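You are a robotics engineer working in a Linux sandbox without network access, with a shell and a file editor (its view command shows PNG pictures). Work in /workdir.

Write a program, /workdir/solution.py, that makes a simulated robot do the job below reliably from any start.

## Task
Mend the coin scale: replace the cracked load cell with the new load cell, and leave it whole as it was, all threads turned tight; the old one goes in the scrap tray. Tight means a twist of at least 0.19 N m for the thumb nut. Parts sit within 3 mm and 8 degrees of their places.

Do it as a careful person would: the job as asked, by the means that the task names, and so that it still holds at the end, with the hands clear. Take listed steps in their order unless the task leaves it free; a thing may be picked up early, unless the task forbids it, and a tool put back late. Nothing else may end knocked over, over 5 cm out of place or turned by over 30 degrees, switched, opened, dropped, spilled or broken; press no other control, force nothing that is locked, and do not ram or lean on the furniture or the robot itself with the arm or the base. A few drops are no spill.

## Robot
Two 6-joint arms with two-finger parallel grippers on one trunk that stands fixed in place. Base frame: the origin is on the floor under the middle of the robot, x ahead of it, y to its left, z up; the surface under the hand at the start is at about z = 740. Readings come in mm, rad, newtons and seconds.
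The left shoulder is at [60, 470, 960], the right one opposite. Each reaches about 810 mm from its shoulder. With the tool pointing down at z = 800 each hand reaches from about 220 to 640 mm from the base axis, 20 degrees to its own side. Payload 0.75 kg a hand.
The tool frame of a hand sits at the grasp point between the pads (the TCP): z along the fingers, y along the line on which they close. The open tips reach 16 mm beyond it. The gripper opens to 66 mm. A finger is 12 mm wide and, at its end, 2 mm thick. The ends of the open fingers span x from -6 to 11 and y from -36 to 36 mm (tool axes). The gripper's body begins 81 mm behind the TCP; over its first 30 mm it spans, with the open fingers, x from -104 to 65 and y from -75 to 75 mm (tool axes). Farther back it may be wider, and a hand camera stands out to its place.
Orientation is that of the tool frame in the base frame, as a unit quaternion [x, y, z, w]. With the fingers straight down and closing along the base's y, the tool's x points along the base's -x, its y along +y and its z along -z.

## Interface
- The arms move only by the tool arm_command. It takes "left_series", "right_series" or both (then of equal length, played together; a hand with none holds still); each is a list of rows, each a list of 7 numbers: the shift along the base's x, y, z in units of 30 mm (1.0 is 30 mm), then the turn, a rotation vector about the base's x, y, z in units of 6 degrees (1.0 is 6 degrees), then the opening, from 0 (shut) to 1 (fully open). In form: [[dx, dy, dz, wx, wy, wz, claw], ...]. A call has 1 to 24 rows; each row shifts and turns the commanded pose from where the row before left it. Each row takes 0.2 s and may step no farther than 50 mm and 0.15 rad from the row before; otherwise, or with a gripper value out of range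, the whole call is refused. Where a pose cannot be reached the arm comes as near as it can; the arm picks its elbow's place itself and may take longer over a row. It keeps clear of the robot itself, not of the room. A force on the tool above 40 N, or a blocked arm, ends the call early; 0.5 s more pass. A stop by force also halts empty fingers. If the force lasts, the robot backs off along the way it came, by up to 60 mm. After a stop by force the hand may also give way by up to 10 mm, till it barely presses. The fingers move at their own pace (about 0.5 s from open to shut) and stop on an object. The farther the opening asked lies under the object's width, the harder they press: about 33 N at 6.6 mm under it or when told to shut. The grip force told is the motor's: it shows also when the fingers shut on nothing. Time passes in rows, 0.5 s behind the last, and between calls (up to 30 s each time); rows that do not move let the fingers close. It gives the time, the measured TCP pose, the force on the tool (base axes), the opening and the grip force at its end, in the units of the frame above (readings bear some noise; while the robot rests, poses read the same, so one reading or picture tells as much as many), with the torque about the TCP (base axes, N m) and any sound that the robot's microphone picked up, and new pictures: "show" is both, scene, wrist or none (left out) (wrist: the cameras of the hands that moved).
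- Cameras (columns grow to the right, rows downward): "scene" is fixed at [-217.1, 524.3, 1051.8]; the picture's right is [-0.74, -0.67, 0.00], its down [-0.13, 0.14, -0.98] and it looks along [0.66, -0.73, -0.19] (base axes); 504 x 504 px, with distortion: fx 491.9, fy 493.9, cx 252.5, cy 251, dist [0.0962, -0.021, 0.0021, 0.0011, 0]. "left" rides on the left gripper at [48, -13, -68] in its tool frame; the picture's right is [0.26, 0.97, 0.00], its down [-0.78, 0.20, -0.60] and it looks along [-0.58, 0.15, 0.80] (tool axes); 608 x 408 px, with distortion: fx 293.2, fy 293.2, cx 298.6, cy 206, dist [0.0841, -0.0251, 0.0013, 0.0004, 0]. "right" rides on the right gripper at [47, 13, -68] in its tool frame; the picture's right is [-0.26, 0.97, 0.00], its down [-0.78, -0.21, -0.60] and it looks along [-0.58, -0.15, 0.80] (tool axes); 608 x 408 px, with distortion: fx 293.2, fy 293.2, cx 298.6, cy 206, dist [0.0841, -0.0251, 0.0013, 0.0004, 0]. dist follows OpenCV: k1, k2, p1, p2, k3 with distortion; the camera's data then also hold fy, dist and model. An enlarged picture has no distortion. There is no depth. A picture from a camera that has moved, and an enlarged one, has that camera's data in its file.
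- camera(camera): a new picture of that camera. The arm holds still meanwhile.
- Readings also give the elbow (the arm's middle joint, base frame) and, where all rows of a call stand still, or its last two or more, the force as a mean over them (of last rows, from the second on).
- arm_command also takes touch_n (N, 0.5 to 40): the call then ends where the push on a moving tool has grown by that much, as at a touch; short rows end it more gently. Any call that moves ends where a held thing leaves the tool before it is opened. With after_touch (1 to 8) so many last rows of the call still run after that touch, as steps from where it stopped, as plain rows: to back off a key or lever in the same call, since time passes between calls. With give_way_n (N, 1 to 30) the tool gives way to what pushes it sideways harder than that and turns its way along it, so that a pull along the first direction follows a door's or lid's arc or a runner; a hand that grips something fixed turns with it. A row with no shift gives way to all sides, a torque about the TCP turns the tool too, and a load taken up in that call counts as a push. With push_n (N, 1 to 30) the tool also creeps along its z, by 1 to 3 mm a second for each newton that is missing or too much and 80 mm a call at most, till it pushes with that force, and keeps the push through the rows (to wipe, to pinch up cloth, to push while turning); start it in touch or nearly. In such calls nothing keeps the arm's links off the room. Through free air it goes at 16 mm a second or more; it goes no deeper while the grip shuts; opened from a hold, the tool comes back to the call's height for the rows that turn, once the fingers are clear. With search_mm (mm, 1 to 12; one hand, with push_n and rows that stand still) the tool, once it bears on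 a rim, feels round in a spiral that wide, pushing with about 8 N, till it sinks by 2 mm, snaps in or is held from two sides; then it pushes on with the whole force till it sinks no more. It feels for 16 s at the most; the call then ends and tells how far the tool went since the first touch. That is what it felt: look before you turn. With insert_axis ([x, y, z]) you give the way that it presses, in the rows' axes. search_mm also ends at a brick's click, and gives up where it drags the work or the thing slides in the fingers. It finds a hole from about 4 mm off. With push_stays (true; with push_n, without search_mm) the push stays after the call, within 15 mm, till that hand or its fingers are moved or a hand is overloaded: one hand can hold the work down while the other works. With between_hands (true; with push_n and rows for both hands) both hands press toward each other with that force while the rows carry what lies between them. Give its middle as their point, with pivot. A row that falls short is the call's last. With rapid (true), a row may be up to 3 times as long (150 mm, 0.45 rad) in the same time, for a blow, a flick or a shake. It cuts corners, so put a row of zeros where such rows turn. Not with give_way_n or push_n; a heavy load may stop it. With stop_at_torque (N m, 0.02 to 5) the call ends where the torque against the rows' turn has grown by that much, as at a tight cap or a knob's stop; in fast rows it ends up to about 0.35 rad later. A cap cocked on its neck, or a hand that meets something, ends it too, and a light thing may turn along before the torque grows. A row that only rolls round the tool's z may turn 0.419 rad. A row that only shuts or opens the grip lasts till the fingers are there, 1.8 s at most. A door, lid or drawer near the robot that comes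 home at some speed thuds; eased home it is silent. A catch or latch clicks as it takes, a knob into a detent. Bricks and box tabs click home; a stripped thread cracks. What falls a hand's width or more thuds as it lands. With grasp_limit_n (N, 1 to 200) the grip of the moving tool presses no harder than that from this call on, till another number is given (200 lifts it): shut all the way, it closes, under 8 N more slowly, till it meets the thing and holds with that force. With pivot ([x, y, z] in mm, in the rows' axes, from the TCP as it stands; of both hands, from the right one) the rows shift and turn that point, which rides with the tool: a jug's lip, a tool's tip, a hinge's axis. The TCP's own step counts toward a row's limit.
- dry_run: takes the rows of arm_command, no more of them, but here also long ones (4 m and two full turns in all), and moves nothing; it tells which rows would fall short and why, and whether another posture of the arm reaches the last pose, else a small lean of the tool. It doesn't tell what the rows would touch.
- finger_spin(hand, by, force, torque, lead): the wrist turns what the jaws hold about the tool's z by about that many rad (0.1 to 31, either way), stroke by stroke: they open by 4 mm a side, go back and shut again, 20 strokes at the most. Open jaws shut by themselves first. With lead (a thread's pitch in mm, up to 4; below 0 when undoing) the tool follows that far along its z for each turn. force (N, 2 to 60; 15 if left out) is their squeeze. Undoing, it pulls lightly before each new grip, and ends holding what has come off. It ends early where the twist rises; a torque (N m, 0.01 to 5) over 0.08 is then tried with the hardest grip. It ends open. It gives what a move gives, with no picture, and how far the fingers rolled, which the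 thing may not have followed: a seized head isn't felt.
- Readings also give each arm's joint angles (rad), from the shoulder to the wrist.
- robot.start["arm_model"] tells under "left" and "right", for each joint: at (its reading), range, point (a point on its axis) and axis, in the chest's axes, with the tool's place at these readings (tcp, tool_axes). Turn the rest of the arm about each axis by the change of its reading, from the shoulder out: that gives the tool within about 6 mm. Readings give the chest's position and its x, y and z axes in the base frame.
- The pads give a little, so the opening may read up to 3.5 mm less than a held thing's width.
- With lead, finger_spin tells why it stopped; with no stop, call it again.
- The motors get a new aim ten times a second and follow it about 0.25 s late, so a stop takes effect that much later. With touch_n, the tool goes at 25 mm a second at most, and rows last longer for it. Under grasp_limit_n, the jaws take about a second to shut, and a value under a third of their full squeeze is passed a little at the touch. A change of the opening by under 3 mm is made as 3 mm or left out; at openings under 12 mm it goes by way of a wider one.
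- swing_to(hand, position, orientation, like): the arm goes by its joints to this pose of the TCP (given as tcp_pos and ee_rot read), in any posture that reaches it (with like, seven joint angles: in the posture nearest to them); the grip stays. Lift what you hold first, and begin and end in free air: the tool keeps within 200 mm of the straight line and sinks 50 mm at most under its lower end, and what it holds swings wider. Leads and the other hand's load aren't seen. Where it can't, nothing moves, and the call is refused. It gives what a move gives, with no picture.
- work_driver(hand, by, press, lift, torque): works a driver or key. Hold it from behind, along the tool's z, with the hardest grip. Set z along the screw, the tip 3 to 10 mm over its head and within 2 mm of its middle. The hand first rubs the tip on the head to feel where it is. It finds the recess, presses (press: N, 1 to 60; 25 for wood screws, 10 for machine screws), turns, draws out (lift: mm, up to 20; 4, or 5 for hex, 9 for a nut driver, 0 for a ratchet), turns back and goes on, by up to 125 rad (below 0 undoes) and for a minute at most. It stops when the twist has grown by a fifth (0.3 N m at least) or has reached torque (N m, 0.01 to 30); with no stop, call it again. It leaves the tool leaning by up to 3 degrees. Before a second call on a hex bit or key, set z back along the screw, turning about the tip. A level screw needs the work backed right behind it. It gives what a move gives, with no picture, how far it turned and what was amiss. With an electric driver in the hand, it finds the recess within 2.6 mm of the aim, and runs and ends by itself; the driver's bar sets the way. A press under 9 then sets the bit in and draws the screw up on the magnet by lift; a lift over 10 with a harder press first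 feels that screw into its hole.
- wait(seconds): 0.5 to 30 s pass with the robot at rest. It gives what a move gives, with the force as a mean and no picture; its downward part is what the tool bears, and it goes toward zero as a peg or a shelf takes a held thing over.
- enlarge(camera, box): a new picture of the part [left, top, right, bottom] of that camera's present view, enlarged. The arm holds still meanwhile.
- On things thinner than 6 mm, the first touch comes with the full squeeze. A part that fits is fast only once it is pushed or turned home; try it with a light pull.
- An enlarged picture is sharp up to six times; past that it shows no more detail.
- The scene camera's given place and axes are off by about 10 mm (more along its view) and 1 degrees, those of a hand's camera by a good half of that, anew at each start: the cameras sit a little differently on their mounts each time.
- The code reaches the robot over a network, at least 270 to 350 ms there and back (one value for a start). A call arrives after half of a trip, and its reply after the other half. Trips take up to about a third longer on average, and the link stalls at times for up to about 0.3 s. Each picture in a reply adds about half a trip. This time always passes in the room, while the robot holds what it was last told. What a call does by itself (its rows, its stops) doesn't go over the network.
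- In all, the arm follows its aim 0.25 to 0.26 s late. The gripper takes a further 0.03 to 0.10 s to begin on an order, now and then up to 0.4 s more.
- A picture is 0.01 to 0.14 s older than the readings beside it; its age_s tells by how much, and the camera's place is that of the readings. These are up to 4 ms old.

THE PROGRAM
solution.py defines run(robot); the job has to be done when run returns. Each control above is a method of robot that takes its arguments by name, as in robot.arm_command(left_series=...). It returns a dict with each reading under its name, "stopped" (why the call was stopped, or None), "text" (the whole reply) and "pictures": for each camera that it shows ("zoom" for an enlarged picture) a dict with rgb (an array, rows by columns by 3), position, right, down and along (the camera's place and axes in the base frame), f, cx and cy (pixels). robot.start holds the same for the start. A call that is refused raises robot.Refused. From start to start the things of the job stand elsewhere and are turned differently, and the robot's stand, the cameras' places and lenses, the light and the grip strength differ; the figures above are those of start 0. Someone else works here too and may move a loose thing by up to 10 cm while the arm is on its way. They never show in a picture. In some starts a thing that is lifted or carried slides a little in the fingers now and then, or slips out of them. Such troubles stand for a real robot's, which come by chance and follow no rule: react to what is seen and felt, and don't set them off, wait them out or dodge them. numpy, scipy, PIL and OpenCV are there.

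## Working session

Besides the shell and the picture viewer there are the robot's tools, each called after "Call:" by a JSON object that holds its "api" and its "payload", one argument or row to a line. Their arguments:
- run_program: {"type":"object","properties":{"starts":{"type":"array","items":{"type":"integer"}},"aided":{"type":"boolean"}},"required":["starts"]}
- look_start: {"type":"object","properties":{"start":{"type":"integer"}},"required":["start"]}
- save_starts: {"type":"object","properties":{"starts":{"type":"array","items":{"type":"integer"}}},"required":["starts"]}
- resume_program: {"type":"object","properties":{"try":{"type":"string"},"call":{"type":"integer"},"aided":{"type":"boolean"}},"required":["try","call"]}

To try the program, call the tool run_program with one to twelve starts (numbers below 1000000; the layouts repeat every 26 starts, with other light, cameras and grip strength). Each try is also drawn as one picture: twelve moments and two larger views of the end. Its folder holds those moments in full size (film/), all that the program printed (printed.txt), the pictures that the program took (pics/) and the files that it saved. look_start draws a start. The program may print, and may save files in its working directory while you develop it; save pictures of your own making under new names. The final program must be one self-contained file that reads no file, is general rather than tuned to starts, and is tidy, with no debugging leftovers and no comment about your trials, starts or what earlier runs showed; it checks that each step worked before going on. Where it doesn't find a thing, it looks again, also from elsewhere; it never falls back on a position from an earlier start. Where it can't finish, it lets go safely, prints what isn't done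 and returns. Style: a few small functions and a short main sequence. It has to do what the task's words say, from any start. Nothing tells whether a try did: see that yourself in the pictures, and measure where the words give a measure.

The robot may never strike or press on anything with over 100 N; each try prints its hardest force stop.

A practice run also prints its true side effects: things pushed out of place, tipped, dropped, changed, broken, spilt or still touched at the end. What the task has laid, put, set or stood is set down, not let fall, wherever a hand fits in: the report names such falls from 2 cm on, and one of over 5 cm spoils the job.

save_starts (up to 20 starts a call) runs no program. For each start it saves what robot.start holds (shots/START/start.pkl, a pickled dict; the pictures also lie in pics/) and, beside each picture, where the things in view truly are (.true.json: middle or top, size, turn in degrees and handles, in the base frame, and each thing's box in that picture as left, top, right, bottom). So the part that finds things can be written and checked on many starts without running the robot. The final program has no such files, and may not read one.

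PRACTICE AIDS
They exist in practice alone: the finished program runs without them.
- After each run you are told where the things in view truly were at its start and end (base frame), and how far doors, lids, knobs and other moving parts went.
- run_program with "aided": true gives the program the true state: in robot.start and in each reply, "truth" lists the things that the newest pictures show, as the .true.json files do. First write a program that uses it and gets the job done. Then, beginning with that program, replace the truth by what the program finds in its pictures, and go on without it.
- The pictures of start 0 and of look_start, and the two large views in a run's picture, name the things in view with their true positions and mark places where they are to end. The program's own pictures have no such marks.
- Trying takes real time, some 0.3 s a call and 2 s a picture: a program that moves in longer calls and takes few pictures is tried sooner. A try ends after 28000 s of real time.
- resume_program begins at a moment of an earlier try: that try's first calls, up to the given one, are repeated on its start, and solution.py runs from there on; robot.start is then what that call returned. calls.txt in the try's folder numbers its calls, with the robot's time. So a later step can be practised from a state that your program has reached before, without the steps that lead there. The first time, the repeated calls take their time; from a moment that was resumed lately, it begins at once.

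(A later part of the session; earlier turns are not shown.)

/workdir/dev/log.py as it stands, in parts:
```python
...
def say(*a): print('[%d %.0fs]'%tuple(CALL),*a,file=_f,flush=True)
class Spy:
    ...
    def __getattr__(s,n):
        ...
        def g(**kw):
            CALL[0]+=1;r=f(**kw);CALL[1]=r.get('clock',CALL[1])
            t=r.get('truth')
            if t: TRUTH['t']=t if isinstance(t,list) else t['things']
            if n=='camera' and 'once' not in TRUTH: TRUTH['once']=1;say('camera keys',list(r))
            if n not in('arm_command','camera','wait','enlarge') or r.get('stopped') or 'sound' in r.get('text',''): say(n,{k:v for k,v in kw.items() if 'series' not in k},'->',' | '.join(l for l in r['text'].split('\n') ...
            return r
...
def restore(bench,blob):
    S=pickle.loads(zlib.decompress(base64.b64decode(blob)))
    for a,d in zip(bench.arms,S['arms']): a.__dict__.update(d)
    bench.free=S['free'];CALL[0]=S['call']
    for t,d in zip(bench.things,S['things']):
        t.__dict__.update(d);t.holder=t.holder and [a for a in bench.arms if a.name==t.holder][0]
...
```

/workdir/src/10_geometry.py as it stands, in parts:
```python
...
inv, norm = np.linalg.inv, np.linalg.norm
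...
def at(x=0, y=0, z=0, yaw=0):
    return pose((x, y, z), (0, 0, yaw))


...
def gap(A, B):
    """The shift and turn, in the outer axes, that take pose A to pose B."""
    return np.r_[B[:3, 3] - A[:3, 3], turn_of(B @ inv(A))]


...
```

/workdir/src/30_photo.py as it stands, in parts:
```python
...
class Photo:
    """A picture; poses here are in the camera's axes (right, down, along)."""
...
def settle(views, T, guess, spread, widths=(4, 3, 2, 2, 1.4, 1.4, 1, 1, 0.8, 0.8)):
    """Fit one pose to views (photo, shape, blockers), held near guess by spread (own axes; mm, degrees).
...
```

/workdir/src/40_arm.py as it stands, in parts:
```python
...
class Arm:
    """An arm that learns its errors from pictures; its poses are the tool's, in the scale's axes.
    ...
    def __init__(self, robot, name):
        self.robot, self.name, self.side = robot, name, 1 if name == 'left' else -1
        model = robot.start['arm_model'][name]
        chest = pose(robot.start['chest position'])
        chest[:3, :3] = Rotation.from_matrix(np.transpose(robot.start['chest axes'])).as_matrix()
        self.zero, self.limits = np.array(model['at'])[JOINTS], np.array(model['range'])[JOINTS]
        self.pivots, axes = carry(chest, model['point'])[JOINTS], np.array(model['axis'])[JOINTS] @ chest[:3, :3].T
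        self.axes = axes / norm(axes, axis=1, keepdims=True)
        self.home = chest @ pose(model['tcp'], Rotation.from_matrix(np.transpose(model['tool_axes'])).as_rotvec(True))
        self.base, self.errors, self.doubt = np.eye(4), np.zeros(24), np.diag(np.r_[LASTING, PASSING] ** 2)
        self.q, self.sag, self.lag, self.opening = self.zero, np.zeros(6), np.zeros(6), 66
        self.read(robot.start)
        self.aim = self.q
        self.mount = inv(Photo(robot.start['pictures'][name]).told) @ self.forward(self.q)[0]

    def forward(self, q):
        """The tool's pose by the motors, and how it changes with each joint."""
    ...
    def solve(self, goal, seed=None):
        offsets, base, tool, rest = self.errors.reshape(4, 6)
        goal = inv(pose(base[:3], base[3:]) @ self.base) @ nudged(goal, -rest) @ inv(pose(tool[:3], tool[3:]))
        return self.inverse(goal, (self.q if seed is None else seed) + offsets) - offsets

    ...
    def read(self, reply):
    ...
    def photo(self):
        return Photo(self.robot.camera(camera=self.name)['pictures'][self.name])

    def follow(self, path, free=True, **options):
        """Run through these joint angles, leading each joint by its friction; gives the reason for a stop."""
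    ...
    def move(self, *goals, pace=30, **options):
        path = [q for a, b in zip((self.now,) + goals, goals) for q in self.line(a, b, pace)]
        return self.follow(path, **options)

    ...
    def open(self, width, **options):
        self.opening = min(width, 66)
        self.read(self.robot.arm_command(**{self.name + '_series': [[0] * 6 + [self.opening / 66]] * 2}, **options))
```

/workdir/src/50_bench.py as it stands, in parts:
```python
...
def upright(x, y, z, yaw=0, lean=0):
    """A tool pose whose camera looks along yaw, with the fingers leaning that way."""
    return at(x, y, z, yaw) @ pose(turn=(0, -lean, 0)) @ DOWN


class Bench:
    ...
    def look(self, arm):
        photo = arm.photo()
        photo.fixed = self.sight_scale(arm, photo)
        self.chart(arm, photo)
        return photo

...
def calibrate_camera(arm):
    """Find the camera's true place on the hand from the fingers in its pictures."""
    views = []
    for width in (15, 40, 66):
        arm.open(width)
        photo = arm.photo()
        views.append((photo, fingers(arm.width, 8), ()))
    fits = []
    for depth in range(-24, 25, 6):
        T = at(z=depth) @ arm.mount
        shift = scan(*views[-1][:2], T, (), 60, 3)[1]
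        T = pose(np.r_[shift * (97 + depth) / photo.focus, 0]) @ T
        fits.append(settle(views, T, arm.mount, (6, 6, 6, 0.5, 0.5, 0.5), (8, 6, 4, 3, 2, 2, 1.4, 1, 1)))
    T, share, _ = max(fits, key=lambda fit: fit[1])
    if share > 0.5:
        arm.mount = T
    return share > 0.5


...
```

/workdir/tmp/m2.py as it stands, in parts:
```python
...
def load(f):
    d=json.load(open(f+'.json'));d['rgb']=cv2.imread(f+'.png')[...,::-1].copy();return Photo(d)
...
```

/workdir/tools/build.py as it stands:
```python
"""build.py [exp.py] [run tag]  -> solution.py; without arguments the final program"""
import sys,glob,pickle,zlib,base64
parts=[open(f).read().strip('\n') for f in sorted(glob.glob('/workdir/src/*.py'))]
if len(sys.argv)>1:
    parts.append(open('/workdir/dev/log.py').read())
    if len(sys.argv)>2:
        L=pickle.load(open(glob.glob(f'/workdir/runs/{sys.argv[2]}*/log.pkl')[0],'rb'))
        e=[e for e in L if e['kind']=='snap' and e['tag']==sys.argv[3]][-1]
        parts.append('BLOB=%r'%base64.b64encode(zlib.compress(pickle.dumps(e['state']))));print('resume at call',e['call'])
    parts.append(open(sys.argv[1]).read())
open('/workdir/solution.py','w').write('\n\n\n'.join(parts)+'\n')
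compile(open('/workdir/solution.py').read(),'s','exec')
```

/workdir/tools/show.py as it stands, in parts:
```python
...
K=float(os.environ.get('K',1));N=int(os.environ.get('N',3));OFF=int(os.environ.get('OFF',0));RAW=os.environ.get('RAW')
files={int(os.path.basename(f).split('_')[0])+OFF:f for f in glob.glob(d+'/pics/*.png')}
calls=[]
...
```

```bash
cd /workdir; cat runs/013*/log.txt; ls runs/013*/pics | head -20
```

```text
[1 4s] move left 16 to [270. 450. 221.] err [-0.1  -0.4   6.1  -1.23 -0.62  0.2 ] dq [-17.6 -15.9  -9.4  21.4  12.9 -19.8] F [ 3.9 -1.2  2.2] M [0.03 0.01 0.04] w 65.9  
[3 13s] move right 35 to [ 270. -450.  221.] err [ 0.3  -1.    8.6   1.11  0.3   0.27] dq [-23.4  -5.5 -25.7  20.3  35.  -33.3] F [3.5 0.8 0.7] M [ 0.03  0.07 -0.08] w 65.9  
[4 17s] move right 17 to [ 370. -120.  221.] err [ -7.9    1.7  -12.3   -0.54   0.54  -0.34] dq [ 15.5   4.3  34.6  -0.8 -25.3  22.1] F [-4.5 -4.4 -2. ] M [ 0.06 -0.02  0.02] w 65.9  
[5 19s] open right 15 -> 15.2 0.1 F [-1.8 -3.7  0.5] M [-0.08  0.08  0.02] at [ 362.5 -117.5  208.8]
[6 19s] camera keys ['stopped', 'text', 'taken', 'truth', 'pictures']
[7 20s] open right 40 -> 40.0 0.0 F [-3.8 -5.3 -0.6] M [ 0.02 -0.07 -0.01] at [ 361.4 -117.2  208.5]
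[9 23s] open right 66 -> 65.9 0.1 F [-0.3 -3.1 -1.1] M [-0.02  0.05  0.03] at [ 362.  -117.3  208.7]
[11 23s]   hunt 0 []
[12 28s] move right 15 to [390. -20. 221.] err [ 0.    1.1  -3.1  -0.46 -1.07 -0.02] dq [  8.4  -1.6  14.5 -20.3 -16.4   8.1] F [-5.9 -9.8 -2.8] M [ 0.04 -0.04  0.07] w 65.9  
[13 28s]   hunt 4 [np.float64(0.8), np.float64(0.79), np.float64(0.42), np.float64(0.38), np.float64(0.38), np.float64(0.35)]
[13 28s]   scale right share 0.77 miss [-1.86 11.45 -0.41 -3.07 -0.46 -0.02] sd [0.47 0.51 0.37 0.14 0.14 0.09] 
[14 39s] move right 24 to [-60.   -90.01 149.99] err [ 1.82  1.01 -0.68  0.31  1.73  0.07] dq [-11.9  19.8 -33.6  30.4  28.5 -16.9] F [ 5.7  8.2 -0.2] M [-0.08  0.09 -0.03] w 65.9  
[15 39s]   scale right share 0.78 miss [-0.08  0.91 -0.63 -0.01 -0.64  0.19] sd [0.27 0.25 0.22 0.1  0.11 0.07] 
[15 39s]   hunt 1 [np.float64(0.71), np.float64(0.7), np.float64(0.7), np.float64(0.54), np.float64(0.5), np.float64(0.47)]
[15 39s]   discover new load cell True [-27.76 223.04   4.53  -0.33  -3.94  68.5 ]
[15 39s]   hunt 0 []
[15 39s]   discover scrap tray False 
[16 45s] move right 18 to [  20.04 -200.07  170.22] err [-0.01 -1.31  2.22 -2.04  0.58 -0.54] dq [  5.6  24.8 -51.8 -20.1  58.   16.4] F [-8.7 -5.6 -1.7] M [ 0.1  -0.02 -0.04] w 65.9  
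[17 45s]   scale right share 0.75 miss [-0.47 -1.04 -1.11  0.4  -0.15 -0.02] sd [0.59 0.35 0.6  0.14 0.15 0.12] 
[17 45s]   hunt 2 [np.float64(0.76), np.float64(0.75), np.float64(0.75), np.float64(0.75), np.float64(0.75), np.float64(0.74)]
[17 45s]   discover scrap tray False 
[18 51s] move right 18 to [ -40.01 -229.88  220.25] err [-1.31  2.43 -2.06  2.28 -0.71  0.1 ] dq [ -2.8 -26.7  48.3  20.1 -57.6  -6.3] F [6.1 5.9 1.1] M [ 0.05 -0.09  0.09] w 65.9  
[19 51s]   scale right share 0.77 miss [-4.93 -4.57 -1.09  1.07 -0.83 -0.63] sd [1.6  4.76 1.53 0.93 0.32 0.5 ] 
[19 51s]   hunt 1 [np.float64(0.73), np.float64(0.61), np.float64(0.59), np.float64(0.56), np.float64(0.46), np.float64(0.45)]
[19 51s]   discover scrap tray False 
[20 56s] move right 13 to [-139.86 -239.82  230.1 ] err [ 0.98 -0.53  3.64  0.6  -1.65 -0.01] dq [  4.7 -19.3  13.  -14.7 -20.8   6.8] F [4.7 4.5 1.4] M [-0.09  0.01  0.1 ] w 65.9  
[21 56s]   scale right share 0.78 miss [ 3.06 -0.85 11.12 -0.29  1.52  0.09] sd [ 6.61 11.19 11.82  2.23  2.04  0.83] 
[21 56s]   hunt 1 [np.float64(0.78), np.float64(0.77), np.float64(0.75), np.float64(0.74), np.float64(0.72), np.float64(0.71)]
[21 56s]   discover scrap tray True [-114.78 -249.49   -5.21    0.5    -1.55   -0.  ]
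[22 61s] move right 14 to [-149.87 -129.93  199.9 ] err [-1.32 -4.39 -5.13 -1.75 -1.18  0.46] dq [ 11.5  -0.9  19.4 -33.5  -1.9   9.7] F [-3.6 -6.4 -1.1] M [-0.04  0.    0.07] w 65.9  
[23 61s]   scale right share 0.83 miss [ 1.72  2.74  2.42 -0.93  0.64 -0.22] sd [1.59 4.06 1.97 1.02 0.31 0.55] 
[24 65s] move right 13 to [ -60.26 -109.91  229.76] err [ 0.62  0.48 -2.18 -0.54  0.31 -0.35] dq [  0.1  19.7 -29.2  -1.4  20.4   5.9] F [-7.9 -9.8 -2.2] M [ 0.03 -0.08  0.03] w 65.9  
[25 65s]   scale right share 0.83 miss [-2.93 -0.59 -1.49  0.04 -0.74 -0.07] sd [0.9  0.57 0.85 0.17 0.25 0.21] 
[28 78s] move right 50 to [-165.68 -549.61  221.35] err [-2.34  3.51  8.21  2.86 -0.1  -0.59] dq [-29.1 -17.5 -13.8  51.8  31.5 -32.2] F [3.4 0.5 0.5] M [-0.02 -0.01 -0.07] w 65.9  
[29 83s] move left 17 to [370. 120. 221.] err [ -4.4   -0.3  -14.     2.1    0.09   0.04] dq [ 17.8  20.   15.9 -24.9  -6.5  23.7] F [-3.2  4.7 -1.6] M [-0.05 -0.06 -0.08] w 65.9  
[30 84s] open left 15 -> 14.8 0.1 F [-1.3  2.4  0.3] M [ 0.03 -0.01 -0.05] at [366.  118.7 207.3]
[32 86s] open left 40 -> 39.6 0.0 F [-0.1  0.5  0.4] M [0.09 0.04 0.05] at [366.3 118.  207.3]
[34 88s] open left 66 -> 65.9 0.1 F [-1.4  3.1 -0.8] M [-0.04 -0.05 -0.06] at [365.8 118.5 207.2]
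[36 88s]   hunt 4 [np.float64(0.78), np.float64(0.78), np.float64(0.48), np.float64(0.42), np.float64(0.39), np.float64(0.37)]
[36 88s]   scale left share 0.74 miss [ 2.31 -1.75  2.28  0.47  0.68 -0.02] sd [0.49 0.51 0.31 0.14 0.15 0.1 ] 
[37 97s] move left 12 to [-120.     20.    189.99] err [-0.78 -0.76 -0.56  0.1  -0.26 -0.04] dq [ 4.1 -0.7  2.6 -4.  -4.1  3.9] F [-3.5  5.2 -1.8] M [-0.04 -0.09 -0.06] w 65.9  
[38 97s]   scale left share 0.73 miss [-2.27  2.02  0.4   0.49  0.04  0.04] sd [0.5  0.68 0.37 0.18 0.16 0.14] 
[40 105s] move left 27 to [-59.68  89.85 149.81] err [ 2.18 -1.06  2.65 -1.48  0.74  0.1 ] dq [-14.3   0.8  -8.1  35.6   4.8 -28. ] F [ 4.8 -3.3 -1.6] M [0.03 0.04 0.04] w 65.9  
[41 105s]   scale left share 0.73 miss [-0.23 -0.46 -2.27  0.2  -0.22  0.06] sd [0.25 0.21 0.2  0.09 0.1  0.07] 
[42 111s] move left 20 to [ 19.98 200.02 170.8 ] err [-0.39  2.81 -1.58  1.43  1.45 -0.18] dq [  0.2  18.6 -24.  -13.   38.8   1. ] F [-3.6  0.6 -0.4] M [0.02 0.05 0.05] w 65.9  
[43 111s]   scale left share 0.73 miss [ 0.63 -0.07 -1.42 -0.33 -0.32  0.04] sd [0.52 0.34 0.54 0.14 0.14 0.11] 
[44 116s] move left 19 to [-40.01 230.   220.34] err [ 0.36 -1.49  1.29 -0.59 -1.98 -0.18] dq [  5.8 -21.5  23.2  -5.6 -37.    6. ] F [ 6.  -2.3  1.2] M [ 0.01  0.04 -0.04] w 65.9  
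[45 116s]   scale left share 0.67 miss [-0.06  2.13 -2.5  -0.82 -0.38  0.26] sd [1.23 2.   1.24 0.46 0.29 0.28] 
[46 120s] move left 11 to [-140.13  239.9   230.28] err [ 1.26 -2.09  4.18 -0.34 -1.07  0.65] dq [ 6.  -9.7 -4.9 -2.8 -5.  17.9] F [ 4.8 -1.3  0.5] M [ 0.04  0.04 -0.05] w 65.9  
[47 120s]   scale left share 0.70 miss [ 1.6   1.93  0.79 -0.66  0.21  0.25] sd [9.2  9.03 9.94 1.9  1.67 1.01] 
[48 126s] move left 18 to [-150.2   130.02  199.87] err [ 0.41  4.16 -4.41  1.92 -0.39 -0.49] dq [  6.7   9.1   4.7 -29.7   6.4   8.9] F [-2.1  2.8 -0.9] M [ 0.07  0.04 -0.1 ] w 65.9  
[49 126s]   scale left share 0.75 miss [ 3.83  6.38  0.78 -0.91  0.65 -0.96] sd [3.35 5.46 2.9  1.37 0.89 0.75] 
[50 129s] move left 11 to [-60.14 109.63 229.82] err [-0.83  0.42 -1.94  0.53  0.94  0.09] dq [-1.1 10.7 -9.3  3.6 17.1 -0.1] F [-5.2  4.  -0.9] M [ 0.03 -0.06 -0.04] w 65.9  
[51 129s]   scale left share 0.71 miss [ 0.41 -1.51 -0.34  0.52 -0.06 -0.14] sd [0.88 0.69 0.88 0.2  0.26 0.19] 
[53 139s] move left 36 to [-204.9   368.45  221.03] err [ 0.76 -3.3   5.37 -2.38 -1.42 -0.04] dq [-24.  -23.1  -2.6  40.8  -2.5 -35.5] F [ 2.1 -1.3  1.3] M [0.03 0.01 0.03] w 65.9  
[53 139s] left [[ 6.65 -1.98  1.3  -6.52 10.42 52.6 ]
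 [ 1.72 -7.57  1.38 -0.35  0.28 -2.51]
 [ 0.09  0.37  0.4  -0.24  0.13 -0.06]
 [ 0.   -0.   -0.    0.   -0.   -0.  ]] [[22.13  7.74  8.06  3.31  8.54  8.18]
 [ 8.76  8.92  4.05  0.24  0.28  1.21]
 [ 0.43  0.49  1.11  0.12  0.12  0.4 ]
 [ 0.7   0.7   0.7   0.2   0.2   0.2 ]]
[53 139s] right [[ -5.     0.6   -4.25 -38.8   33.53 -31.38]
 [ -6.67  21.    -2.07   0.07   0.16  -1.1 ]
 [ -0.37  -0.25   0.34   0.29   0.13  -0.03]
 [ -0.    -0.    -0.     0.    -0.     0.  ]] [[21.96  8.14  7.91  3.88  9.11  8.73]
 [12.64  8.66  4.87  0.3   0.27  1.33]
 [ 0.47  0.51  1.15  0.12  0.12  0.4 ]
 [ 0.7   0.7   0.7   0.2   0.2   0.2 ]]
[53 139s] === snapshot surveyed
[54 144s] move left 17 to [-28.  72. 150.] err [ -5.25   0.72 -13.88   1.33   0.16  -0.42] dq [ 12.2  13.1  26.9 -16.5 -22.3  10.7] F [-5.   4.1 -0.2] M [-0.1   0.01  0.05] w 65.9  
[55 144s]   scale left share 0.74 miss [ 0.24 -0.33 -0.23  0.23 -0.12  0.03] sd [0.19 0.18 0.17 0.09 0.09 0.08] 
[55 144s] goal [-27.18  70.62 102.25]
[56 146s] move left 2 to [-27.22  70.66 102.29] err [ 1.76 -1.98  1.93 -0.78 -0.02  0.49] dq [-3.4 -0.3 -6.4 11.2 -2.5  0.4] F [ 0.2 -0.1  1.6] M [0.02 0.03 0.02] w 65.9  
[57 147s] move left 1 to [-27.19  70.63 102.25] err [-0.95  1.05 -1.48  0.36 -0.16 -0.64] dq [ 2.3 -0.9  7.2 -7.3 -4.1 -5.8] F [0.7 0.  1.5] M [-0.08 -0.01  0.05] w 65.9  
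[58 148s] move left 1 to [-27.18  70.62 102.25] err [-1.39  1.06 -0.98  0.03  0.25  0.74] dq [-0.8 -1.8  6.8  2.6 -1.5 11. ] F [-5.   3.9  0.1] M [ 0.   -0.01 -0.08] w 65.9  
[59 149s] move left 1 to [-27.19  70.63 102.26] err [ 0.73 -0.13  0.81 -0.07  0.04 -0.54] dq [ -1.3   0.7  -4.2   1.6   3.3 -11.4] F [-4.6  4.3  1.1] M [-0.09 -0.05  0.06] w 65.9  
[60 150s] move left 1 to [-27.18  70.62 102.25] err [ 1.63 -1.62  0.91 -0.2  -0.53 -0.02] dq [ 1.7  0.1 -3.4 -3.8 -5.9  2.9] F [-0.9  0.   1.2] M [ 0.03  0.07 -0.03] w 65.9  
[61 151s] move left 1 to [-27.18  70.62 102.25] err [-1.69 -0.52 -0.45  0.06  0.36 -0.03] dq [ 1.7  1.2 -0.4  3.6  4.7 -0.3] F [ 1.  -1.4  1.6] M [-0.02 -0.09  0.02] w 65.9  
[62 152s] move left 1 to [-27.18  70.62 102.25] err [ 1.99  1.27 -0.5  -0.23 -0.01 -0.03] dq [-5.9  1.1 -0.3  3.3 -3.6 -7.8] F [ 1.7 -2.   0. ] M [-0.04  0.04  0.08] w 65.9  
[63 152s]   scale left share 0.75 miss [ 0.33  0.74 -1.01  0.24 -0.25 -0.09] sd [0.13 0.12 0.13 0.07 0.07 0.07] 
[63 152s] ERR [ 2.32  2.   -1.46 -0.02 -0.23 -0.11]
[64 154s] move left 1 to [-27.2   70.59 102.3 ] err [-4.04 -1.79 -1.2   0.32  0.24  0.25] dq [ 8.8  0.2  4.2 -1.6  2.5 13.9] F [ 2.5 -2.1 -2.3] M [ 0.03 -0.06 -0.05] w 65.9  
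[65 155s] move left 1 to [-27.19  70.6  102.28] err [ 1.71  1.79 -0.21  0.01 -0.11  0.26] dq [-4.5 -0.1  0.9 -1.6 -2.1  0.6] F [-0.6  0.3 -2.8] M [0.06 0.02 0.06] w 65.9  
[66 156s] move left 1 to [-27.2   70.61 102.28] err [-1.38 -0.72  1.77  0.19  0.32 -0.21] dq [ 2.5 -0.3 -5.8  1.2 12.5 -1.5] F [-1.4  0.9 -2.3] M [ 0.   -0.11  0.01] w 65.9  
[67 157s] move left 1 to [-27.2   70.59 102.31] err [ 3.97  0.44 -0.48 -0.76 -0.63  0.26] dq [ -7.1  -1.4   4.3   3.2 -19.8  -4.1] F [ 4.8 -3.5 -1.1] M [0.02 0.09 0.08] w 65.9  
[68 158s] move left 1 to [-27.2   70.59 102.31] err [-2.3   0.15  1.48  0.69  0.1  -0.35] dq [ 6.1 -2.1 -1.6 -8.6 12.9  3.7] F [-3.8  3.4  0.3] M [-0.05 -0.04 -0.04] w 65.9  
[69 159s] move left 1 to [-27.19  70.6  102.28] err [ 2.03 -1.61  0.18 -0.5  -0.23  0.16] dq [-1.8  2.4 -4.9  4.4 -6.2 -0.9] F [-0.7 -0.6  1.6] M [0.05 0.03 0.04] w 65.9  
[70 159s]   scale left share 0.75 miss [-0.14 -0.34 -0.38 -0.17  0.11  0.06] sd [0.13 0.12 0.13 0.07 0.07 0.06] 
[70 159s] ERR [ 1.87 -1.97 -0.14 -0.66 -0.13  0.22]
[70 159s] goal [-30.9   73.88 107.48]
[71 161s] move left 1 to [-30.91  73.88 107.55] err [-1.16  1.   -2.5   0.81  0.34 -0.14] dq [ 2.8  7.5 -4.  -7.5 10.2  3.5] F [ 6.1 -4.  -1.3] M [-0.05 -0.05 -0.06] w 65.9  
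[72 162s] move left 1 to [-30.91  73.88 107.53] err [ 0.   -0.01 -0.28 -0.52  0.19  0.21] dq [-3.8 -1.7  4.1 10.1 -5.8 -4.3] F [ 4.3 -3.4 -2.4] M [0.08 0.06 0.03] w 65.9  
[73 163s] move left 1 to [-30.91  73.88 107.52] err [-1.06  0.41 -0.08  0.57 -0.18 -0.14] dq [  4.7  -0.6   1.4 -10.5   3.4   6.7] F [-0.1  1.9 -1.6] M [-0.06 -0.03 -0.06] w 65.9  
[74 164s] move left 1 to [-30.91  73.88 107.52] err [ 1.7  -0.6   0.71 -0.56 -0.16  0.07] dq [-3.7 -1.1 -0.6  6.2 -6.9 -5.2] F [-2.8  2.1 -1.1] M [-0.01 -0.08  0.03] w 65.9  
[75 165s] move left 1 to [-30.9   73.88 107.5 ] err [0.01 0.61 1.08 0.04 0.07 0.32] dq [-1.1 -1.9 -0.5  0.3  3.9  4.5] F [ 0.9 -0.1  1.3] M [-0.08 -0.01 -0.02] w 65.9  
[76 166s] move left 1 to [-30.91  73.88 107.5 ] err [ 0.52 -0.99  0.9   0.06 -0.44 -0.7 ] dq [ 3.3 -1.2 -1.1 -6.4 -2.8 -6.3] F [0.5 1.6 0.8] M [0.03 0.09 0.1 ] w 65.9  
[77 167s] move left 1 to [-30.91  73.88 107.51] err [-1.62  0.91 -0.18 -0.2   0.68  0.68] dq [-3.5 -1.2  2.8 11.4  5.1  3.6] F [ 1.  -1.3  1. ] M [ 0.02 -0.07 -0.05] w 65.9  
[78 167s]   scale left share 0.74 miss [-0.45 -0.26 -0.12  0.2   0.03  0.04] sd [0.14 0.13 0.14 0.07 0.08 0.07] 
[78 167s] ERR [-2.05  0.68 -0.27 -0.03  0.72  0.7 ]
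[79 169s] move left 1 to [-30.89  73.89 107.52] err [ 0.58 -0.02 -0.68  0.28 -0.56 -0.63] dq [  3.4  -0.2   2.9 -11.   -6.9  -2.9] F [-3.3  2.4  0.2] M [0.06 0.06 0.06] w 65.9  
[80 170s] move left 1 to [-30.89  73.89 107.51] err [-0.94  0.39 -0.64 -0.14  0.51  0.7 ] dq [-2.5  1.1  0.4  8.4  3.6  6.2] F [-4.2  3.6 -0.1] M [-0.04 -0.04 -0.07] w 65.9  
[81 171s] move left 1 to [-30.89  73.89 107.51] err [ 1.41 -1.3  -0.01 -0.15 -0.62 -0.63] dq [  2.2  -0.2   0.4  -5.5 -10.2  -6.5] F [-0.1  0.6 -0.1] M [0.   0.08 0.1 ] w 65.9  
[82 172s] move left 1 to [-30.89  73.89 107.51] err [-1.61  1.62  0.64 -0.02  0.83  0.34] dq [-4.4 -1.3  0.  10.6 12.1 -2.8] F [-3.4  2.8 -0.9] M [ 0.02 -0.07 -0.07] w 65.9  
[83 174s] move left 1 to [-30.89  73.89 107.51] err [ 1.74 -2.17  0.86 -0.11 -0.77 -0.01] dq [ 4.1  0.2 -3.4 -8.2 -8.2  7.3] F [-2.5  2.3  0.4] M [ 0.02  0.07 -0.01] w 65.9  
[84 174s] move left 1 to [-30.89  73.89 107.51] err [-0.88  1.73 -0.09  0.12  0.63 -0.13] dq [-3.8  0.6 -0.8  6.1 10.  -8.5] F [ 0.6 -0.8  0.8] M [-0.01 -0.08  0.05] w 65.9  
[85 174s]   scale left share 0.75 miss [ 0.01  0.04 -0.01  0.05  0.02  0.07] sd [0.14 0.13 0.13 0.07 0.07 0.07] 
[85 174s] ERR [-0.86  1.79 -0.07  0.16  0.65 -0.07]
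[85 174s] goal [-27.36  73.38 105.26]
[86 176s] move left 1 to [-27.35  73.38 105.29] err [ 1.7   0.38 -0.59  0.01 -0.53  0.04] dq [-0.3 -0.3  2.7 -6.8 -9.4  3.2] F [-3.9  3.2  0.8] M [ 0.03  0.08 -0.02] w 65.9  
[87 178s] move left 1 to [-27.35  73.38 105.28] err [-1.2  -0.12 -0.25 -0.15  0.28 -0.23] dq [-0.3 -0.9  2.6  5.7  0.5 -6.6] F [-2.5  1.6  0.4] M [-0.01 -0.13  0.01] w 65.9  
[88 178s] move left 1 to [-27.35  73.38 105.29] err [-0.38  2.4  -0.01  0.68  0.16  0.39] dq [-0.3  0.4 -0.7 -7.9 10.1  9.9] F [-4.1  3.6  1.5] M [0.03 0.09 0.  ] w 65.9  
[89 180s] move left 1 to [-27.35  73.38 105.28] err [ 0.12 -2.12  0.08 -0.5  -0.2   0.03] dq [ 1.4 -0.7  1.   4.8 -8.5 -0.3] F [-3.7  4.1  1.2] M [0.09 0.03 0.  ] w 65.9  
[90 180s] move left 1 to [-27.35  73.38 105.29] err [-0.56  0.3   0.62  0.3   0.2  -0.34] dq [ 1.   0.9 -3.9 -1.9  9.1 -4. ] F [-5.3  4.2  0.5] M [-0.06  0.    0.03] w 65.9  
[91 182s] move left 1 to [-27.35  73.38 105.29] err [ 1.23 -1.31 -0.88 -0.19 -0.34  0.64] dq [ 1.   2.7 -1.5 -1.5 -7.9 12.7] F [ 2.2 -1.5 -0.7] M [ 0.11  0.01 -0.07] w 65.9  
[92 183s] move left 1 to [-27.35  73.38 105.29] err [-2.57  0.6  -1.03  0.1   0.91 -0.5 ] dq [ -1.2   2.5  -0.6   9.8  11.5 -13.9] F [ 2.2 -3.3 -2.6] M [-0.02 -0.07  0.01] w 65.9  
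[93 183s]   scale left share 0.75 miss [ 0.06  0.07 -0.19  0.09  0.02 -0.02] sd [0.14 0.13 0.13 0.07 0.07 0.07] 
[93 183s] ERR [-2.51  0.67 -1.19  0.17  0.93 -0.52]
[94 184s] move left 1 to [-27.36  73.38 105.3 ] err [ 2.51  0.38  0.17 -0.06 -0.72 -0.  ] dq [ -0.9  -1.5   2.1  -8.2 -10.9   2.5] F [ 3.6 -2.5 -2.5] M [-0.01  0.05 -0.04] w 65.9  
[95 186s] move left 1 to [-27.36  73.38 105.28] err [-1.99 -1.52  0.64 -0.12  0.3  -0.16] dq [ 3.  -0.9 -0.6  5.5  4.2 -2.1] F [ 0.3 -1.1 -1.9] M [-0.01 -0.07  0.03] w 65.9  
[96 187s] move left 1 to [-27.36  73.38 105.28] err [ 2.12  1.08  0.63  0.01 -0.52  0.1 ] dq [-2.  -2.3  1.8 -6.6 -6.2  2.5] F [-2.4  1.8 -0.1] M [-0.02  0.07  0.03] w 65.9  
[97 188s] move left 1 to [-27.36  73.38 105.29] err [-2.48 -0.52  0.58  0.17  0.41 -0.16] dq [ 3.1 -1.  -0.2  2.7  8.7 -0.7] F [-4.8  4.1  1.1] M [-0.03 -0.11 -0.02] w 65.9  
[98 189s] move left 1 to [-27.36  73.38 105.28] err [ 1.91  0.87 -0.24 -0.07 -0.11  0.1 ] dq [-3.8  1.7 -2.2 -0.3 -1.8 -2. ] F [-5.   3.8  1.1] M [0.   0.06 0.03] w 65.9  
[99 190s] move left 1 to [-27.36  73.38 105.27] err [-0.69 -0.04 -1.9   0.08 -0.05 -0.01] dq [ 1.6  1.3  4.7 -1.8 -5.8  2.2] F [ 4.2 -3.2 -0.5] M [ 0.06 -0.01 -0.07] w 65.9  
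[100 190s]   scale left share 0.74 miss [-0.76  0.58 -1.22  0.14  0.05  0.03] sd [0.13 0.13 0.13 0.07 0.07 0.07] 
[100 190s] ERR [-1.41  0.53 -3.05  0.2  -0.    0.01]
[100 190s] goal [-25.39  73.9  102.02]
[101 192s] move left 1 to [-25.36  73.87 102.09] err [-2.1   0.02  1.68 -0.08  0.5   0.01] dq [ 0.  -3.9  0.8  7.4  8.9 -2.9] F [-5.2  4.3  0.6] M [-0.03 -0.05  0.04] w 65.9  
[102 193s] move left 1 to [-25.36  73.87 102.08] err [ 2.63 -0.01 -0.08 -0.04 -0.52  0.01] dq [-1.3  1.8 -2.8 -5.9 -6.4  1.3] F [-5.6  4.5  0.4] M [ 0.02  0.04 -0.03] w 65.9  
[103 194s] move left 1 to [-25.37  73.88 102.06] err [-1.16  0.96 -2.39  0.21  0.36  0.36] dq [-0.5  3.3  2.9  1.3  0.9  5.3] F [ 3.  -1.8 -1. ] M [-0.03 -0.02 -0.03] w 65.9  
[104 195s] move left 1 to [-25.38  73.89 102.06] err [-1.4  -1.25  0.05  0.07 -0.22 -0.61] dq [ 5.2 -2.1  3.7 -3.8 -3.6 -3.9] F [ 0.   0.2 -2.8] M [0.05 0.05 0.05] w 65.9  
[105 196s] move left 1 to [-25.37  73.88 102.07] err [ 0.78  0.45  1.46 -0.36  0.23  0.87] dq [-4.7 -1.8 -2.1  8.1  2.8  7.1] F [-2.9  2.7 -1. ] M [ 0.03 -0.04 -0.07] w 65.9  
[106 197s] move left 1 to [-25.36  73.87 102.08] err [ 0.84 -0.17  0.83  0.11 -0.37 -0.87] dq [  1.5  -1.1  -1.   -6.3  -1.5 -11. ] F [-1.4  1.6  0.9] M [0.03 0.09 0.1 ] w 65.9  
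[107 198s] move left 1 to [-25.37  73.88 102.07] err [-0.75 -0.79  0.   -0.07  0.08  0.36] dq [ 1.5 -0.   0.1  2.   0.2  6.9] F [ 0.8 -0.4  0.8] M [-0.03 -0.06 -0.09] w 65.9  
[108 198s]   scale left share 0.75 miss [ 0.81 -0.86  0.35 -0.06 -0.21 -0.02] sd [0.13 0.12 0.13 0.07 0.07 0.07] 
[108 198s] ERR [ 0.06 -1.63  0.39 -0.13 -0.1   0.34]
[109 200s] move left 1 to [-25.4   73.91 102.04] err [ 0.85  1.66 -0.82  0.11  0.17 -0.17] dq [-3.9  2.1 -0.8  0.5  2.2 -7.1] F [ 2.3 -2.6  0. ] M [0.04 0.05 0.02] w 65.9  
[110 201s] move left 1 to [-25.4   73.91 102.05] err [-1.25 -1.33 -1.28  0.02 -0.04  0.23] dq [ 4.   1.4  2.2 -0.7 -4.   8.4] F [ 1.3 -0.7 -1.1] M [ 0.04  0.07 -0.04] w 65.9  
[111 202s] move left 1 to [-25.4   73.91 102.05] err [ 0.04  0.89  0.35  0.25  0.24 -0.28] dq [-1.2  1.6 -4.1 -0.8  8.6 -5.6] F [-0.1 -0.7 -3. ] M [-0.05  0.01  0.07] w 65.9  
[112 203s] move left 1 to [-25.4   73.92 102.06] err [ 2.02 -2.1   1.13 -0.95 -0.48  0.59] dq [ -2.3  -3.2   1.8   8.1 -15.7   4.5] F [ 6.  -4.2 -1.7] M [ 0.06  0.01 -0.07] w 65.9  
[113 204s] move left 1 to [-25.4   73.92 102.06] err [-0.65  1.14  1.24  0.57 -0.15 -0.79] dq [  2.9  -2.9   0.7 -10.2   6.6  -6.5] F [-1.8  1.5  0.4] M [-0.06  0.    0.07] w 65.9  
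[114 205s] move left 1 to [-25.4   73.91 102.04] err [ 0.5  -0.16 -0.95 -0.11  0.04  0.49] dq [-1.2  2.4 -0.8  2.1 -2.5  6.4] F [-5.7  4.   0.7] M [ 0.1   0.05 -0.1 ] w 65.9  
[115 205s]   scale left share 0.76 miss [ 0.03 -0.03 -0.16 -0.07 -0.02  0.03] sd [0.13 0.12 0.13 0.07 0.07 0.06] 
[115 205s] ERR [ 0.51 -0.18 -1.08 -0.17  0.03  0.52]
[115 205s] goal [-25.86  69.2  106.38]
[116 207s] move left 1 to [-25.87  69.23 106.44] err [-1.46  0.87 -0.07  0.48  0.35  0.12] dq [ 1.6  1.2 -1.9 -2.5 10.8  4.7] F [-6.3  4.3 -0.2] M [ 0.   -0.04 -0.04] w 65.9  
[117 208s] move left 1 to [-25.86  69.22 106.41] err [ 1.01 -2.42  0.34 -0.63 -0.15 -0.61] dq [ -0.4   1.3  -3.4   7.4  -6.9 -14.1] F [ 1.4 -2.   0.8] M [ 0.03  0.   -0.01] w 65.9  
[118 209s] move left 1 to [-25.87  69.22 106.42] err [ 0.51  2.81 -0.79  0.7   0.02  0.63] dq [-1.3  1.7 -0.2 -9.8  6.7 13.6] F [ 4.2 -3.   0. ] M [-0.06  0.   -0.02] w 65.9  
[119 210s] move left 1 to [-25.86  69.21 106.41] err [-1.4  -1.89 -0.36 -0.29  0.08 -0.4 ] dq [ 2.8 -0.3  1.9  5.2 -3.7 -6.4] F [ 5.2 -3.9 -1.3] M [0.02 0.02 0.03] w 65.9  
[120 211s] move left 1 to [-25.86  69.21 106.39] err [ 1.48  2.43  0.35 -0.02 -0.15  0.11] dq [-5.1 -3.4  4.7 -1.6 -3.6 -2.6] F [ 2.  -3.2 -2.2] M [-0.06 -0.01 -0.03] w 65.9  
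[121 212s] move left 1 to [-25.86  69.21 106.4 ] err [-1.9  -1.05  1.21  0.23  0.11  0.26] dq [ 4.9 -1.5 -1.7 -1.9  7.2 10.2] F [-4.9  4.4  1.1] M [-0.02 -0.1  -0.07] w 65.9  
[122 214s] move left 1 to [-25.86  69.21 106.4 ] err [ 1.66 -0.36  0.28 -0.55  0.09  0.1 ] dq [-5.   1.2 -3.1  9.1 -3.1 -6.9] F [-0.7  0.6  1.8] M [0.09 0.04 0.03] w 65.9  
[123 214s]   scale left share 0.76 miss [ 0.88 -0.52 -0.23 -0.23 -0.37 -0.29] sd [0.14 0.12 0.13 0.07 0.07 0.06] 
[123 214s] ERR [ 2.54 -0.89  0.09 -0.75 -0.22 -0.13]
[124 215s] move left 1 to [-25.91  69.24 106.41] err [-0.32  0.52 -0.85  0.49 -0.28 -0.34] dq [  3.6   0.6   2.1 -10.5  -0.7   1.9] F [-0.1 -0.9  0.2] M [-0.03 -0.03 -0.03] w 65.9  
[125 216s] move left 1 to [-25.89  69.23 106.4 ] err [-1.2   0.25 -0.73 -0.09  0.39  0.03] dq [-1.1  0.2  2.3  6.2  1.5 -3.1] F [-3.5  2.1 -0.6] M [-0.01 -0.03  0.05] w 65.9  
[126 218s] move left 1 to [-25.87  69.21 106.4 ] err [ 2.37  0.29  0.56 -0.26 -0.27  0.14] dq [-3.7  0.1 -2.3  0.4 -4.4 -1.4] F [-3.3  1.7 -1.1] M [ 0.02  0.07 -0.02] w 65.9  
[127 218s] move left 1 to [-25.88  69.23 106.4 ] err [-0.82 -1.4   1.02  0.3  -0.14 -0.21] dq [ 5.6  0.5 -4.6 -6.1  5.7  4.3] F [ 3.4 -1.6  0. ] M [-0.06 -0.03  0.  ] w 65.9  
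[128 220s] move left 1 to [-25.89  69.23 106.41] err [ 0.72 -0.19 -0.   -0.37  0.05  0.15] dq [-2.9 -0.1  0.2  6.  -3.6 -2.7] F [ 1.2 -2.  -1.4] M [ 0.04 -0.01  0.02] w 65.9  
[129 221s] move left 1 to [-25.88  69.23 106.4 ] err [-1.8   1.94 -0.83  0.71  0.21 -0.09] dq [ 2.2 -0.2  3.6 -7.6  7.6  3.7] F [ 0.2  1.2 -1.3] M [-0.01  0.   -0.04] w 65.9  
[130 221s]   scale left share 0.75 miss [-1.47  0.46 -0.01  0.39  0.33  0.01] sd [0.14 0.13 0.13 0.07 0.07 0.07] 
[130 221s] ERR [-3.23  2.45 -0.84  1.03  0.5  -0.1 ]
[130 221s] goal [-29.95  74.18 105.25]
[131 222s] move left 1 to [-29.88  74.19 105.31] err [ 2.82 -2.47  0.4  -0.79 -0.18  0.3 ] dq [-3.4  4.  -8.6  9.3 -6.9 -2.1] F [ 5.2 -5.4 -1.2] M [0.02 0.05 0.  ] w 65.9  
[132 224s] move left 1 to [-29.92  74.18 105.27] err [-1.88  1.05 -0.48  0.51 -0.03 -0.34] dq [ 3.8 -2.4  6.1 -7.9  1.8  1.3] F [ 5.5 -5.  -1. ] M [-0.08 -0.02 -0.03] w 65.9  
[133 225s] move left 1 to [-29.93  74.18 105.27] err [-0.28 -1.15  0.71 -0.58  0.09  0.18] dq [-1.4 -2.7  2.3  9.6 -5.  -2.4] F [-2.8  2.2  0. ] M [0.05 0.07 0.02] w 65.9  
[134 226s] move left 1 to [-29.93  74.18 105.27] err [ 1.26  2.37  0.54  0.3  -0.19  0.34] dq [-2.9 -2.   1.5 -6.8  1.4  5.9] F [-2.1  3.   0.8] M [-0.05 -0.08 -0.04] w 65.9  
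[135 227s] move left 1 to [-29.93  74.18 105.27] err [-1.72 -2.35 -1.13  0.01  0.31 -0.79] dq [  4.6   5.1  -4.9   3.8   4.2 -10.7] F [-5.1  3.9  0.6] M [ 0.02 -0.03  0.03] w 65.9  
[136 228s] move left 1 to [-29.92  74.18 105.27] err [ 2.59  0.17 -0.64 -0.   -0.56  0.35] dq [-1.1  2.1 -1.5 -7.  -8.1  8. ] F [ 4.9 -5.5 -2.2] M [-0.08  0.    0.  ] w 65.9  
[137 229s] move left 1 to [-29.92  74.18 105.27] err [-2.09  1.77  0.21 -0.01  0.57 -0.05] dq [-2.7 -4.2  6.7  7.4  5.  -6.8] F [ 4.4 -4.2 -2.3] M [ 0.   -0.06  0.01] w 65.9  
[138 229s]   scale left share 0.74 miss [-0.58  0.61 -0.07  0.23  0.22  0.09] sd [0.14 0.13 0.14 0.07 0.08 0.07] 
[138 229s] ERR [-2.65  2.38  0.15  0.19  0.76  0.03]
[139 231s] move left 1 to [-29.9   74.15 105.27] err [ 0.28 -1.91  1.33 -0.02 -0.28  0.19] dq [ 3.8  0.2 -5.2 -3.3  1.1  8.5] F [-3.6  3.4  0.1] M [ 0.02  0.09 -0.04] w 65.9  
[140 232s] move left 1 to [-29.93  74.16 105.27] err [ 1.41 -0.94  0.52 -0.4  -0.25  0.03] dq [-1.4 -0.4 -1.2  2.8 -6.2 -2.1] F [ 0.5 -0.1  2.5] M [ 0.05 -0.03  0.06] w 65.9  
[141 233s] move left 1 to [-29.91  74.16 105.27] err [-1.48  3.54 -1.42  0.74  0.36 -0.18] dq [-1.2 -0.3  5.8 -6.3  7.8 -1.5] F [-1.3  0.9  1. ] M [-0.07 -0.07 -0.01] w 65.9  
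[142 234s] move left 1 to [-29.91  74.16 105.27] err [-1.75 -3.19 -1.43 -0.54  0.04  0.29] dq [  4.2   1.    3.6   8.4 -10.2   5.6] F [-3.3  3.4  1. ] M [ 0.07 -0.03 -0.08] w 65.9  
[143 235s] move left 1 to [-29.89  74.15 105.27] err [ 1.62  2.52  1.3   0.57  0.03 -0.47] dq [-3.1  1.2 -6.9 -8.  12.7 -7.9] F [-1.6  2.3 -0.3] M [-0.05  0.04  0.06] w 65.9  
[144 236s] move left 1 to [-29.9   74.16 105.27] err [ 0.16 -3.33  0.4  -0.56 -0.23  0.45] dq [ 3.1  0.7 -2.6  5.1 -7.6  8.6] F [ 4.9 -2.3 -0.2] M [ 0.08 -0.01 -0.08] w 65.9  
[145 236s]   scale left share 0.75 miss [ 0.23 -0.86 -0.21 -0.14 -0.09 -0.02] sd [0.14 0.13 0.13 0.07 0.07 0.07] 
[145 236s] ERR [ 0.43 -4.19  0.23 -0.69 -0.32  0.43]
[145 236s] cpu 23.520222567
000_left.json
000_left.png
000_right.json
000_right.png
000_scene.json
000_scene.png
008_right.json
008_right.png
010_right.json
010_right.png
013_right.json
013_right.png
014_right.json
014_right.png
017_right.json
017_right.png
020_right.json
020_right.png
023_right.json
023_right.png
```

```bash
cd /workdir; python3 - <<'E'
s=open('tools/show.py').read()
s=s.replace("""files={int(os.path.basename(f).split('_')[0])+OFF:f for f in glob.glob(d+'/pics/*.png')}""","""shots=[e['call'] for e in L if e['kind']=='shot'];fs=sorted([f for f in glob.glob(d+'/pics/*.png') if not os.path.basename(f).startswith('000_')],key=lambda f:int(os.path.basename(f).split('_')[0]))
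files=dict(zip(shots,fs[len(fs)-len(shots):]))""")
open('tools/show.py','w').write(s)
s=open('dev/log.py').read()
s=s.replace("""            if n=='camera' and 'once' not in TRUTH: TRUTH['once']=1;say('camera keys',list(r))
""","""            if n in('camera','enlarge'): LOG.append(dict(kind='shot',call=CALL[0]))
""")
open('dev/log.py','w').write(s)
E
cat > exp/e6.py <<'E'
@harness
def run(robot):
    bench=Bench(robot);restore(bench,BLOB)
    a=bench.arms[0];a.read(robot.start)
    Arm.follow=Arm.follow.__closure__[1].cell_contents if callable(Arm.follow.__closure__[1].cell_contents) and Arm.follow.__closure__[1].cell_contents.__name__=='follow' else Arm.follow
    a.move(upright(-28,72,150,-45,0));bench.look(a)
    a.move(upright(-28,72,120,-45,0));bench.look(a)
    c0=a.aim.copy();sg=np.array([1,1,-1,1,-1,1])
    def rec(tag,true=None): LOG.append(dict(kind='id',tag=tag,t=CALL[1],c=a.aim.copy(),q=a.q.copy(),F=a.force,M=a.moment,true=true))
    def go(c,tag,rows=1):
        st=gap(a.forward(a.aim)[0],a.forward(c)[0]);a.aim=c
        a.read(robot.arm_command(left_series=[[*(st[:3]/30/rows),*(st[3:]/6/rows),1]]*rows));rec(tag)
    def pic(tag):
        e0=a.errors.copy();d0=a.doubt.copy();a.doubt[18:,18:]+=np.eye(6)*4
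        bench.look(a);T=a.now;a.errors=e0;a.doubt=d0;rec(tag,a.solve(T))
    k=0
    for v in list(range(0,24,3))+list(range(24,-24,-3))+list(range(-24,12,3)):
        go(c0+sg*v/1000,'stair');a.read(robot.wait(seconds=0.5));rec('stair2');pic('pic')
    for v in (40,30,20,10,0,-40,-30,-20,-10,0):
        go(c0+sg*v/1000,'step')
        for w in (0.5,0.5,1,2,4):
            a.read(robot.wait(seconds=w));rec('wait')
E
python3 tools/build.py exp/e6.py 013 surveyed
```

```text
resume at call 53
```

Call:
{"api": "resume_program", "payload": {
  "try": "013_start13",
  "call": 53
}}

```text
start 13: the program ran to its end; ended at 139 s after 0 calls; force stops 0; side effects: none; picture: runs/014_start13/film.png
truly, at the start (base frame, mm): new load cell middle [433.0, 312.0, 765.0], turned -21.0 degrees; clamp plate middle [458.0, 152.0, 803.0], turned -90.0 degrees; scoop carrier middle [458.0, 55.0, 809.0], turned -90.0 degrees; coin scoop middle [458.0, 55.0, 825.0], turned -90.0 degrees; thumb nut middle [430.0, 152.0, 814.0], turned -90.0 degrees; thumb nut middle [486.0, 152.0, 814.0], turned -90.0 degrees; cracked load cell middle [458.0, 107.0, 793.0], turned -90.0 degrees; scrap top [343.0, -170.0, 753.0], turned -90.0 degrees; scrap tray middle [343.0, -170.0, 764.0], turned -90.0 degrees; repair job board middle [413.0, 80.0, 747.0], turned -90.0 degrees; coin scale base middle [458.0, 80.0, 783.0], turned -90.0 degrees; leaflet middle [709.0, 136.0, 873.0], turned -97.0 degrees
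truly, at the end (base frame, mm): new load cell middle [433.0, 312.0, 765.0], turned -21.0 degrees; clamp plate middle [458.0, 152.0, 803.0], turned -90.0 degrees; scoop carrier middle [458.0, 55.0, 809.0], turned -90.0 degrees; coin scoop middle [458.0, 55.0, 825.0], turned -90.0 degrees; thumb nut middle [430.0, 152.0, 814.0], turned -90.0 degrees; thumb nut middle [486.0, 152.0, 814.0], turned -90.0 degrees; cracked load cell middle [458.0, 107.0, 793.0], turned -90.0 degrees; scrap tray middle [343.0, -170.0, 764.0], turned -90.0 degrees
Traceback (most recent call last):
  File "solution.py", line 786, in run
    try: main(Spy(robot))
         ~~~~^^^^^^^^^^^^
  File "solution.py", line 798, in run
    bench=Bench(robot);restore(bench,BLOB)
  File "solution.py", line 569, in __init__
    self.arms = [Arm(robot, 'left'), Arm(robot, 'right')]
                 ~~~^^^^^^^^^^^^^^^
  File "solution.py", line 401, in __init__
    self.mount = inv(Photo(robot.start['pictures'][name]).told) @ self.forward(self.q)[0]
                           ~~~~~~~~~~~~~~~~~~~~~~~^^^^^^
KeyError: 'left'
```

```bash
cd /workdir; tail -3 runs/014*/log.txt; cat > tmp/v.py <<'E'
import pickle,glob,numpy as np
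np.set_printoptions(suppress=True,precision=1,linewidth=200,formatter={'float':lambda v:'%6.1f'%v})
L=[e for e in pickle.load(open(glob.glob('runs/014*/log.pkl')[0],'rb')) if e['kind']=='id']
c0,q0=L[0]['c'],L[0]['q'];sg=np.array([1,1,-1,1,-1,1])*1000
for i,e in enumerate(L):
    if e['tag']=='pic': print('%6.1f'%((e['c']-c0)*sg)[0],(L[i-2]['q']-q0)*sg,(e['q']-q0)*sg,(e['true']-q0)*sg)
    if e['tag'] in('step','wait'): print('%6.1f %6.1f'%(((e['c']-c0)*sg)[0],e['t']),(e['q']-q0)*sg)
E
python3 tmp/v.py
```

```text
KeyError: 'left'

[0 0s] cpu 0.007085059000000005Traceback (most recent call last):
  File "/workdir/tmp/v.py", line 4, in <module>
    c0,q0=L[0]['c'],L[0]['q'];sg=np.array([1,1,-1,1,-1,1])*1000
          ~^^^
IndexError: list index out of range
```

```bash
cd /workdir; python3 - <<'E'
s=open('src/40_arm.py').read()
s=s.replace("""        self.aim = self.q
        self.mount = inv(Photo(robot.start['pictures'][name]).told) @ self.forward(self.q)[0]
""","""        self.aim, self.mount = self.q, None
""")
open('src/40_arm.py','w').write(s)
s=open('src/50_bench.py').read()
s=s.replace("""    fits = []
    for depth in range(-24, 25, 6):
        T = at(z=depth) @ arm.mount
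""","""    told, fits = inv(photo.told) @ arm.forward(arm.q)[0], []
    for depth in range(-24, 25, 6):
        T = at(z=depth) @ told
""").replace("settle(views, T, arm.mount, (6","settle(views, T, told, (6")
open('src/50_bench.py','w').write(s)
s=open('exp/e6.py').read()
s='\n'.join(l for l in s.split('\n') if '__closure__' not in l)
open('exp/e6.py','w').write(s)
E
python3 tools/build.py exp/e6.py 013 surveyed
```

```text
resume at call 53
```

Call:
{"api": "resume_program", "payload": {
  "try": "013_start13",
  "call": 53
}}

```text
start 13: the program ran to its end; ended at 394 s after 172 calls; force stops 0; side effects: none; picture: runs/015_start13/film.png
truly, at the start (base frame, mm): new load cell middle [433.0, 312.0, 765.0], turned -21.0 degrees; clamp plate middle [458.0, 152.0, 803.0], turned -90.0 degrees; scoop carrier middle [458.0, 55.0, 809.0], turned -90.0 degrees; coin scoop middle [458.0, 55.0, 825.0], turned -90.0 degrees; thumb nut middle [430.0, 152.0, 814.0], turned -90.0 degrees; thumb nut middle [486.0, 152.0, 814.0], turned -90.0 degrees; cracked load cell middle [458.0, 107.0, 793.0], turned -90.0 degrees; scrap top [343.0, -170.0, 753.0], turned -90.0 degrees; scrap tray middle [343.0, -170.0, 764.0], turned -90.0 degrees; repair job board middle [413.0, 80.0, 747.0], turned -90.0 degrees; coin scale base middle [458.0, 80.0, 783.0], turned -90.0 degrees; leaflet middle [709.0, 136.0, 873.0], turned -97.0 degrees
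truly, at the end (base frame, mm): new load cell middle [433.0, 312.0, 765.0], turned -21.0 degrees; clamp plate middle [458.0, 152.0, 803.0], turned -90.0 degrees; scoop carrier middle [458.0, 55.0, 809.0], turned -90.0 degrees; coin scoop middle [458.0, 55.0, 825.0], turned -90.0 degrees; thumb nut middle [430.0, 152.0, 814.0], turned -90.0 degrees; thumb nut middle [486.0, 152.0, 814.0], turned -90.0 degrees; cracked load cell middle [458.0, 107.0, 793.0], turned -90.0 degrees; coin scale base middle [458.0, 80.0, 783.0], turned -90.0 degrees; repair job board middle [413.0, 80.0, 747.0], turned -90.0 degrees; leaflet middle [709.0, 136.0, 873.0], turned -97.0 degrees; scrap tray middle [343.0, -170.0, 764.0], turned -90.0 degrees
```

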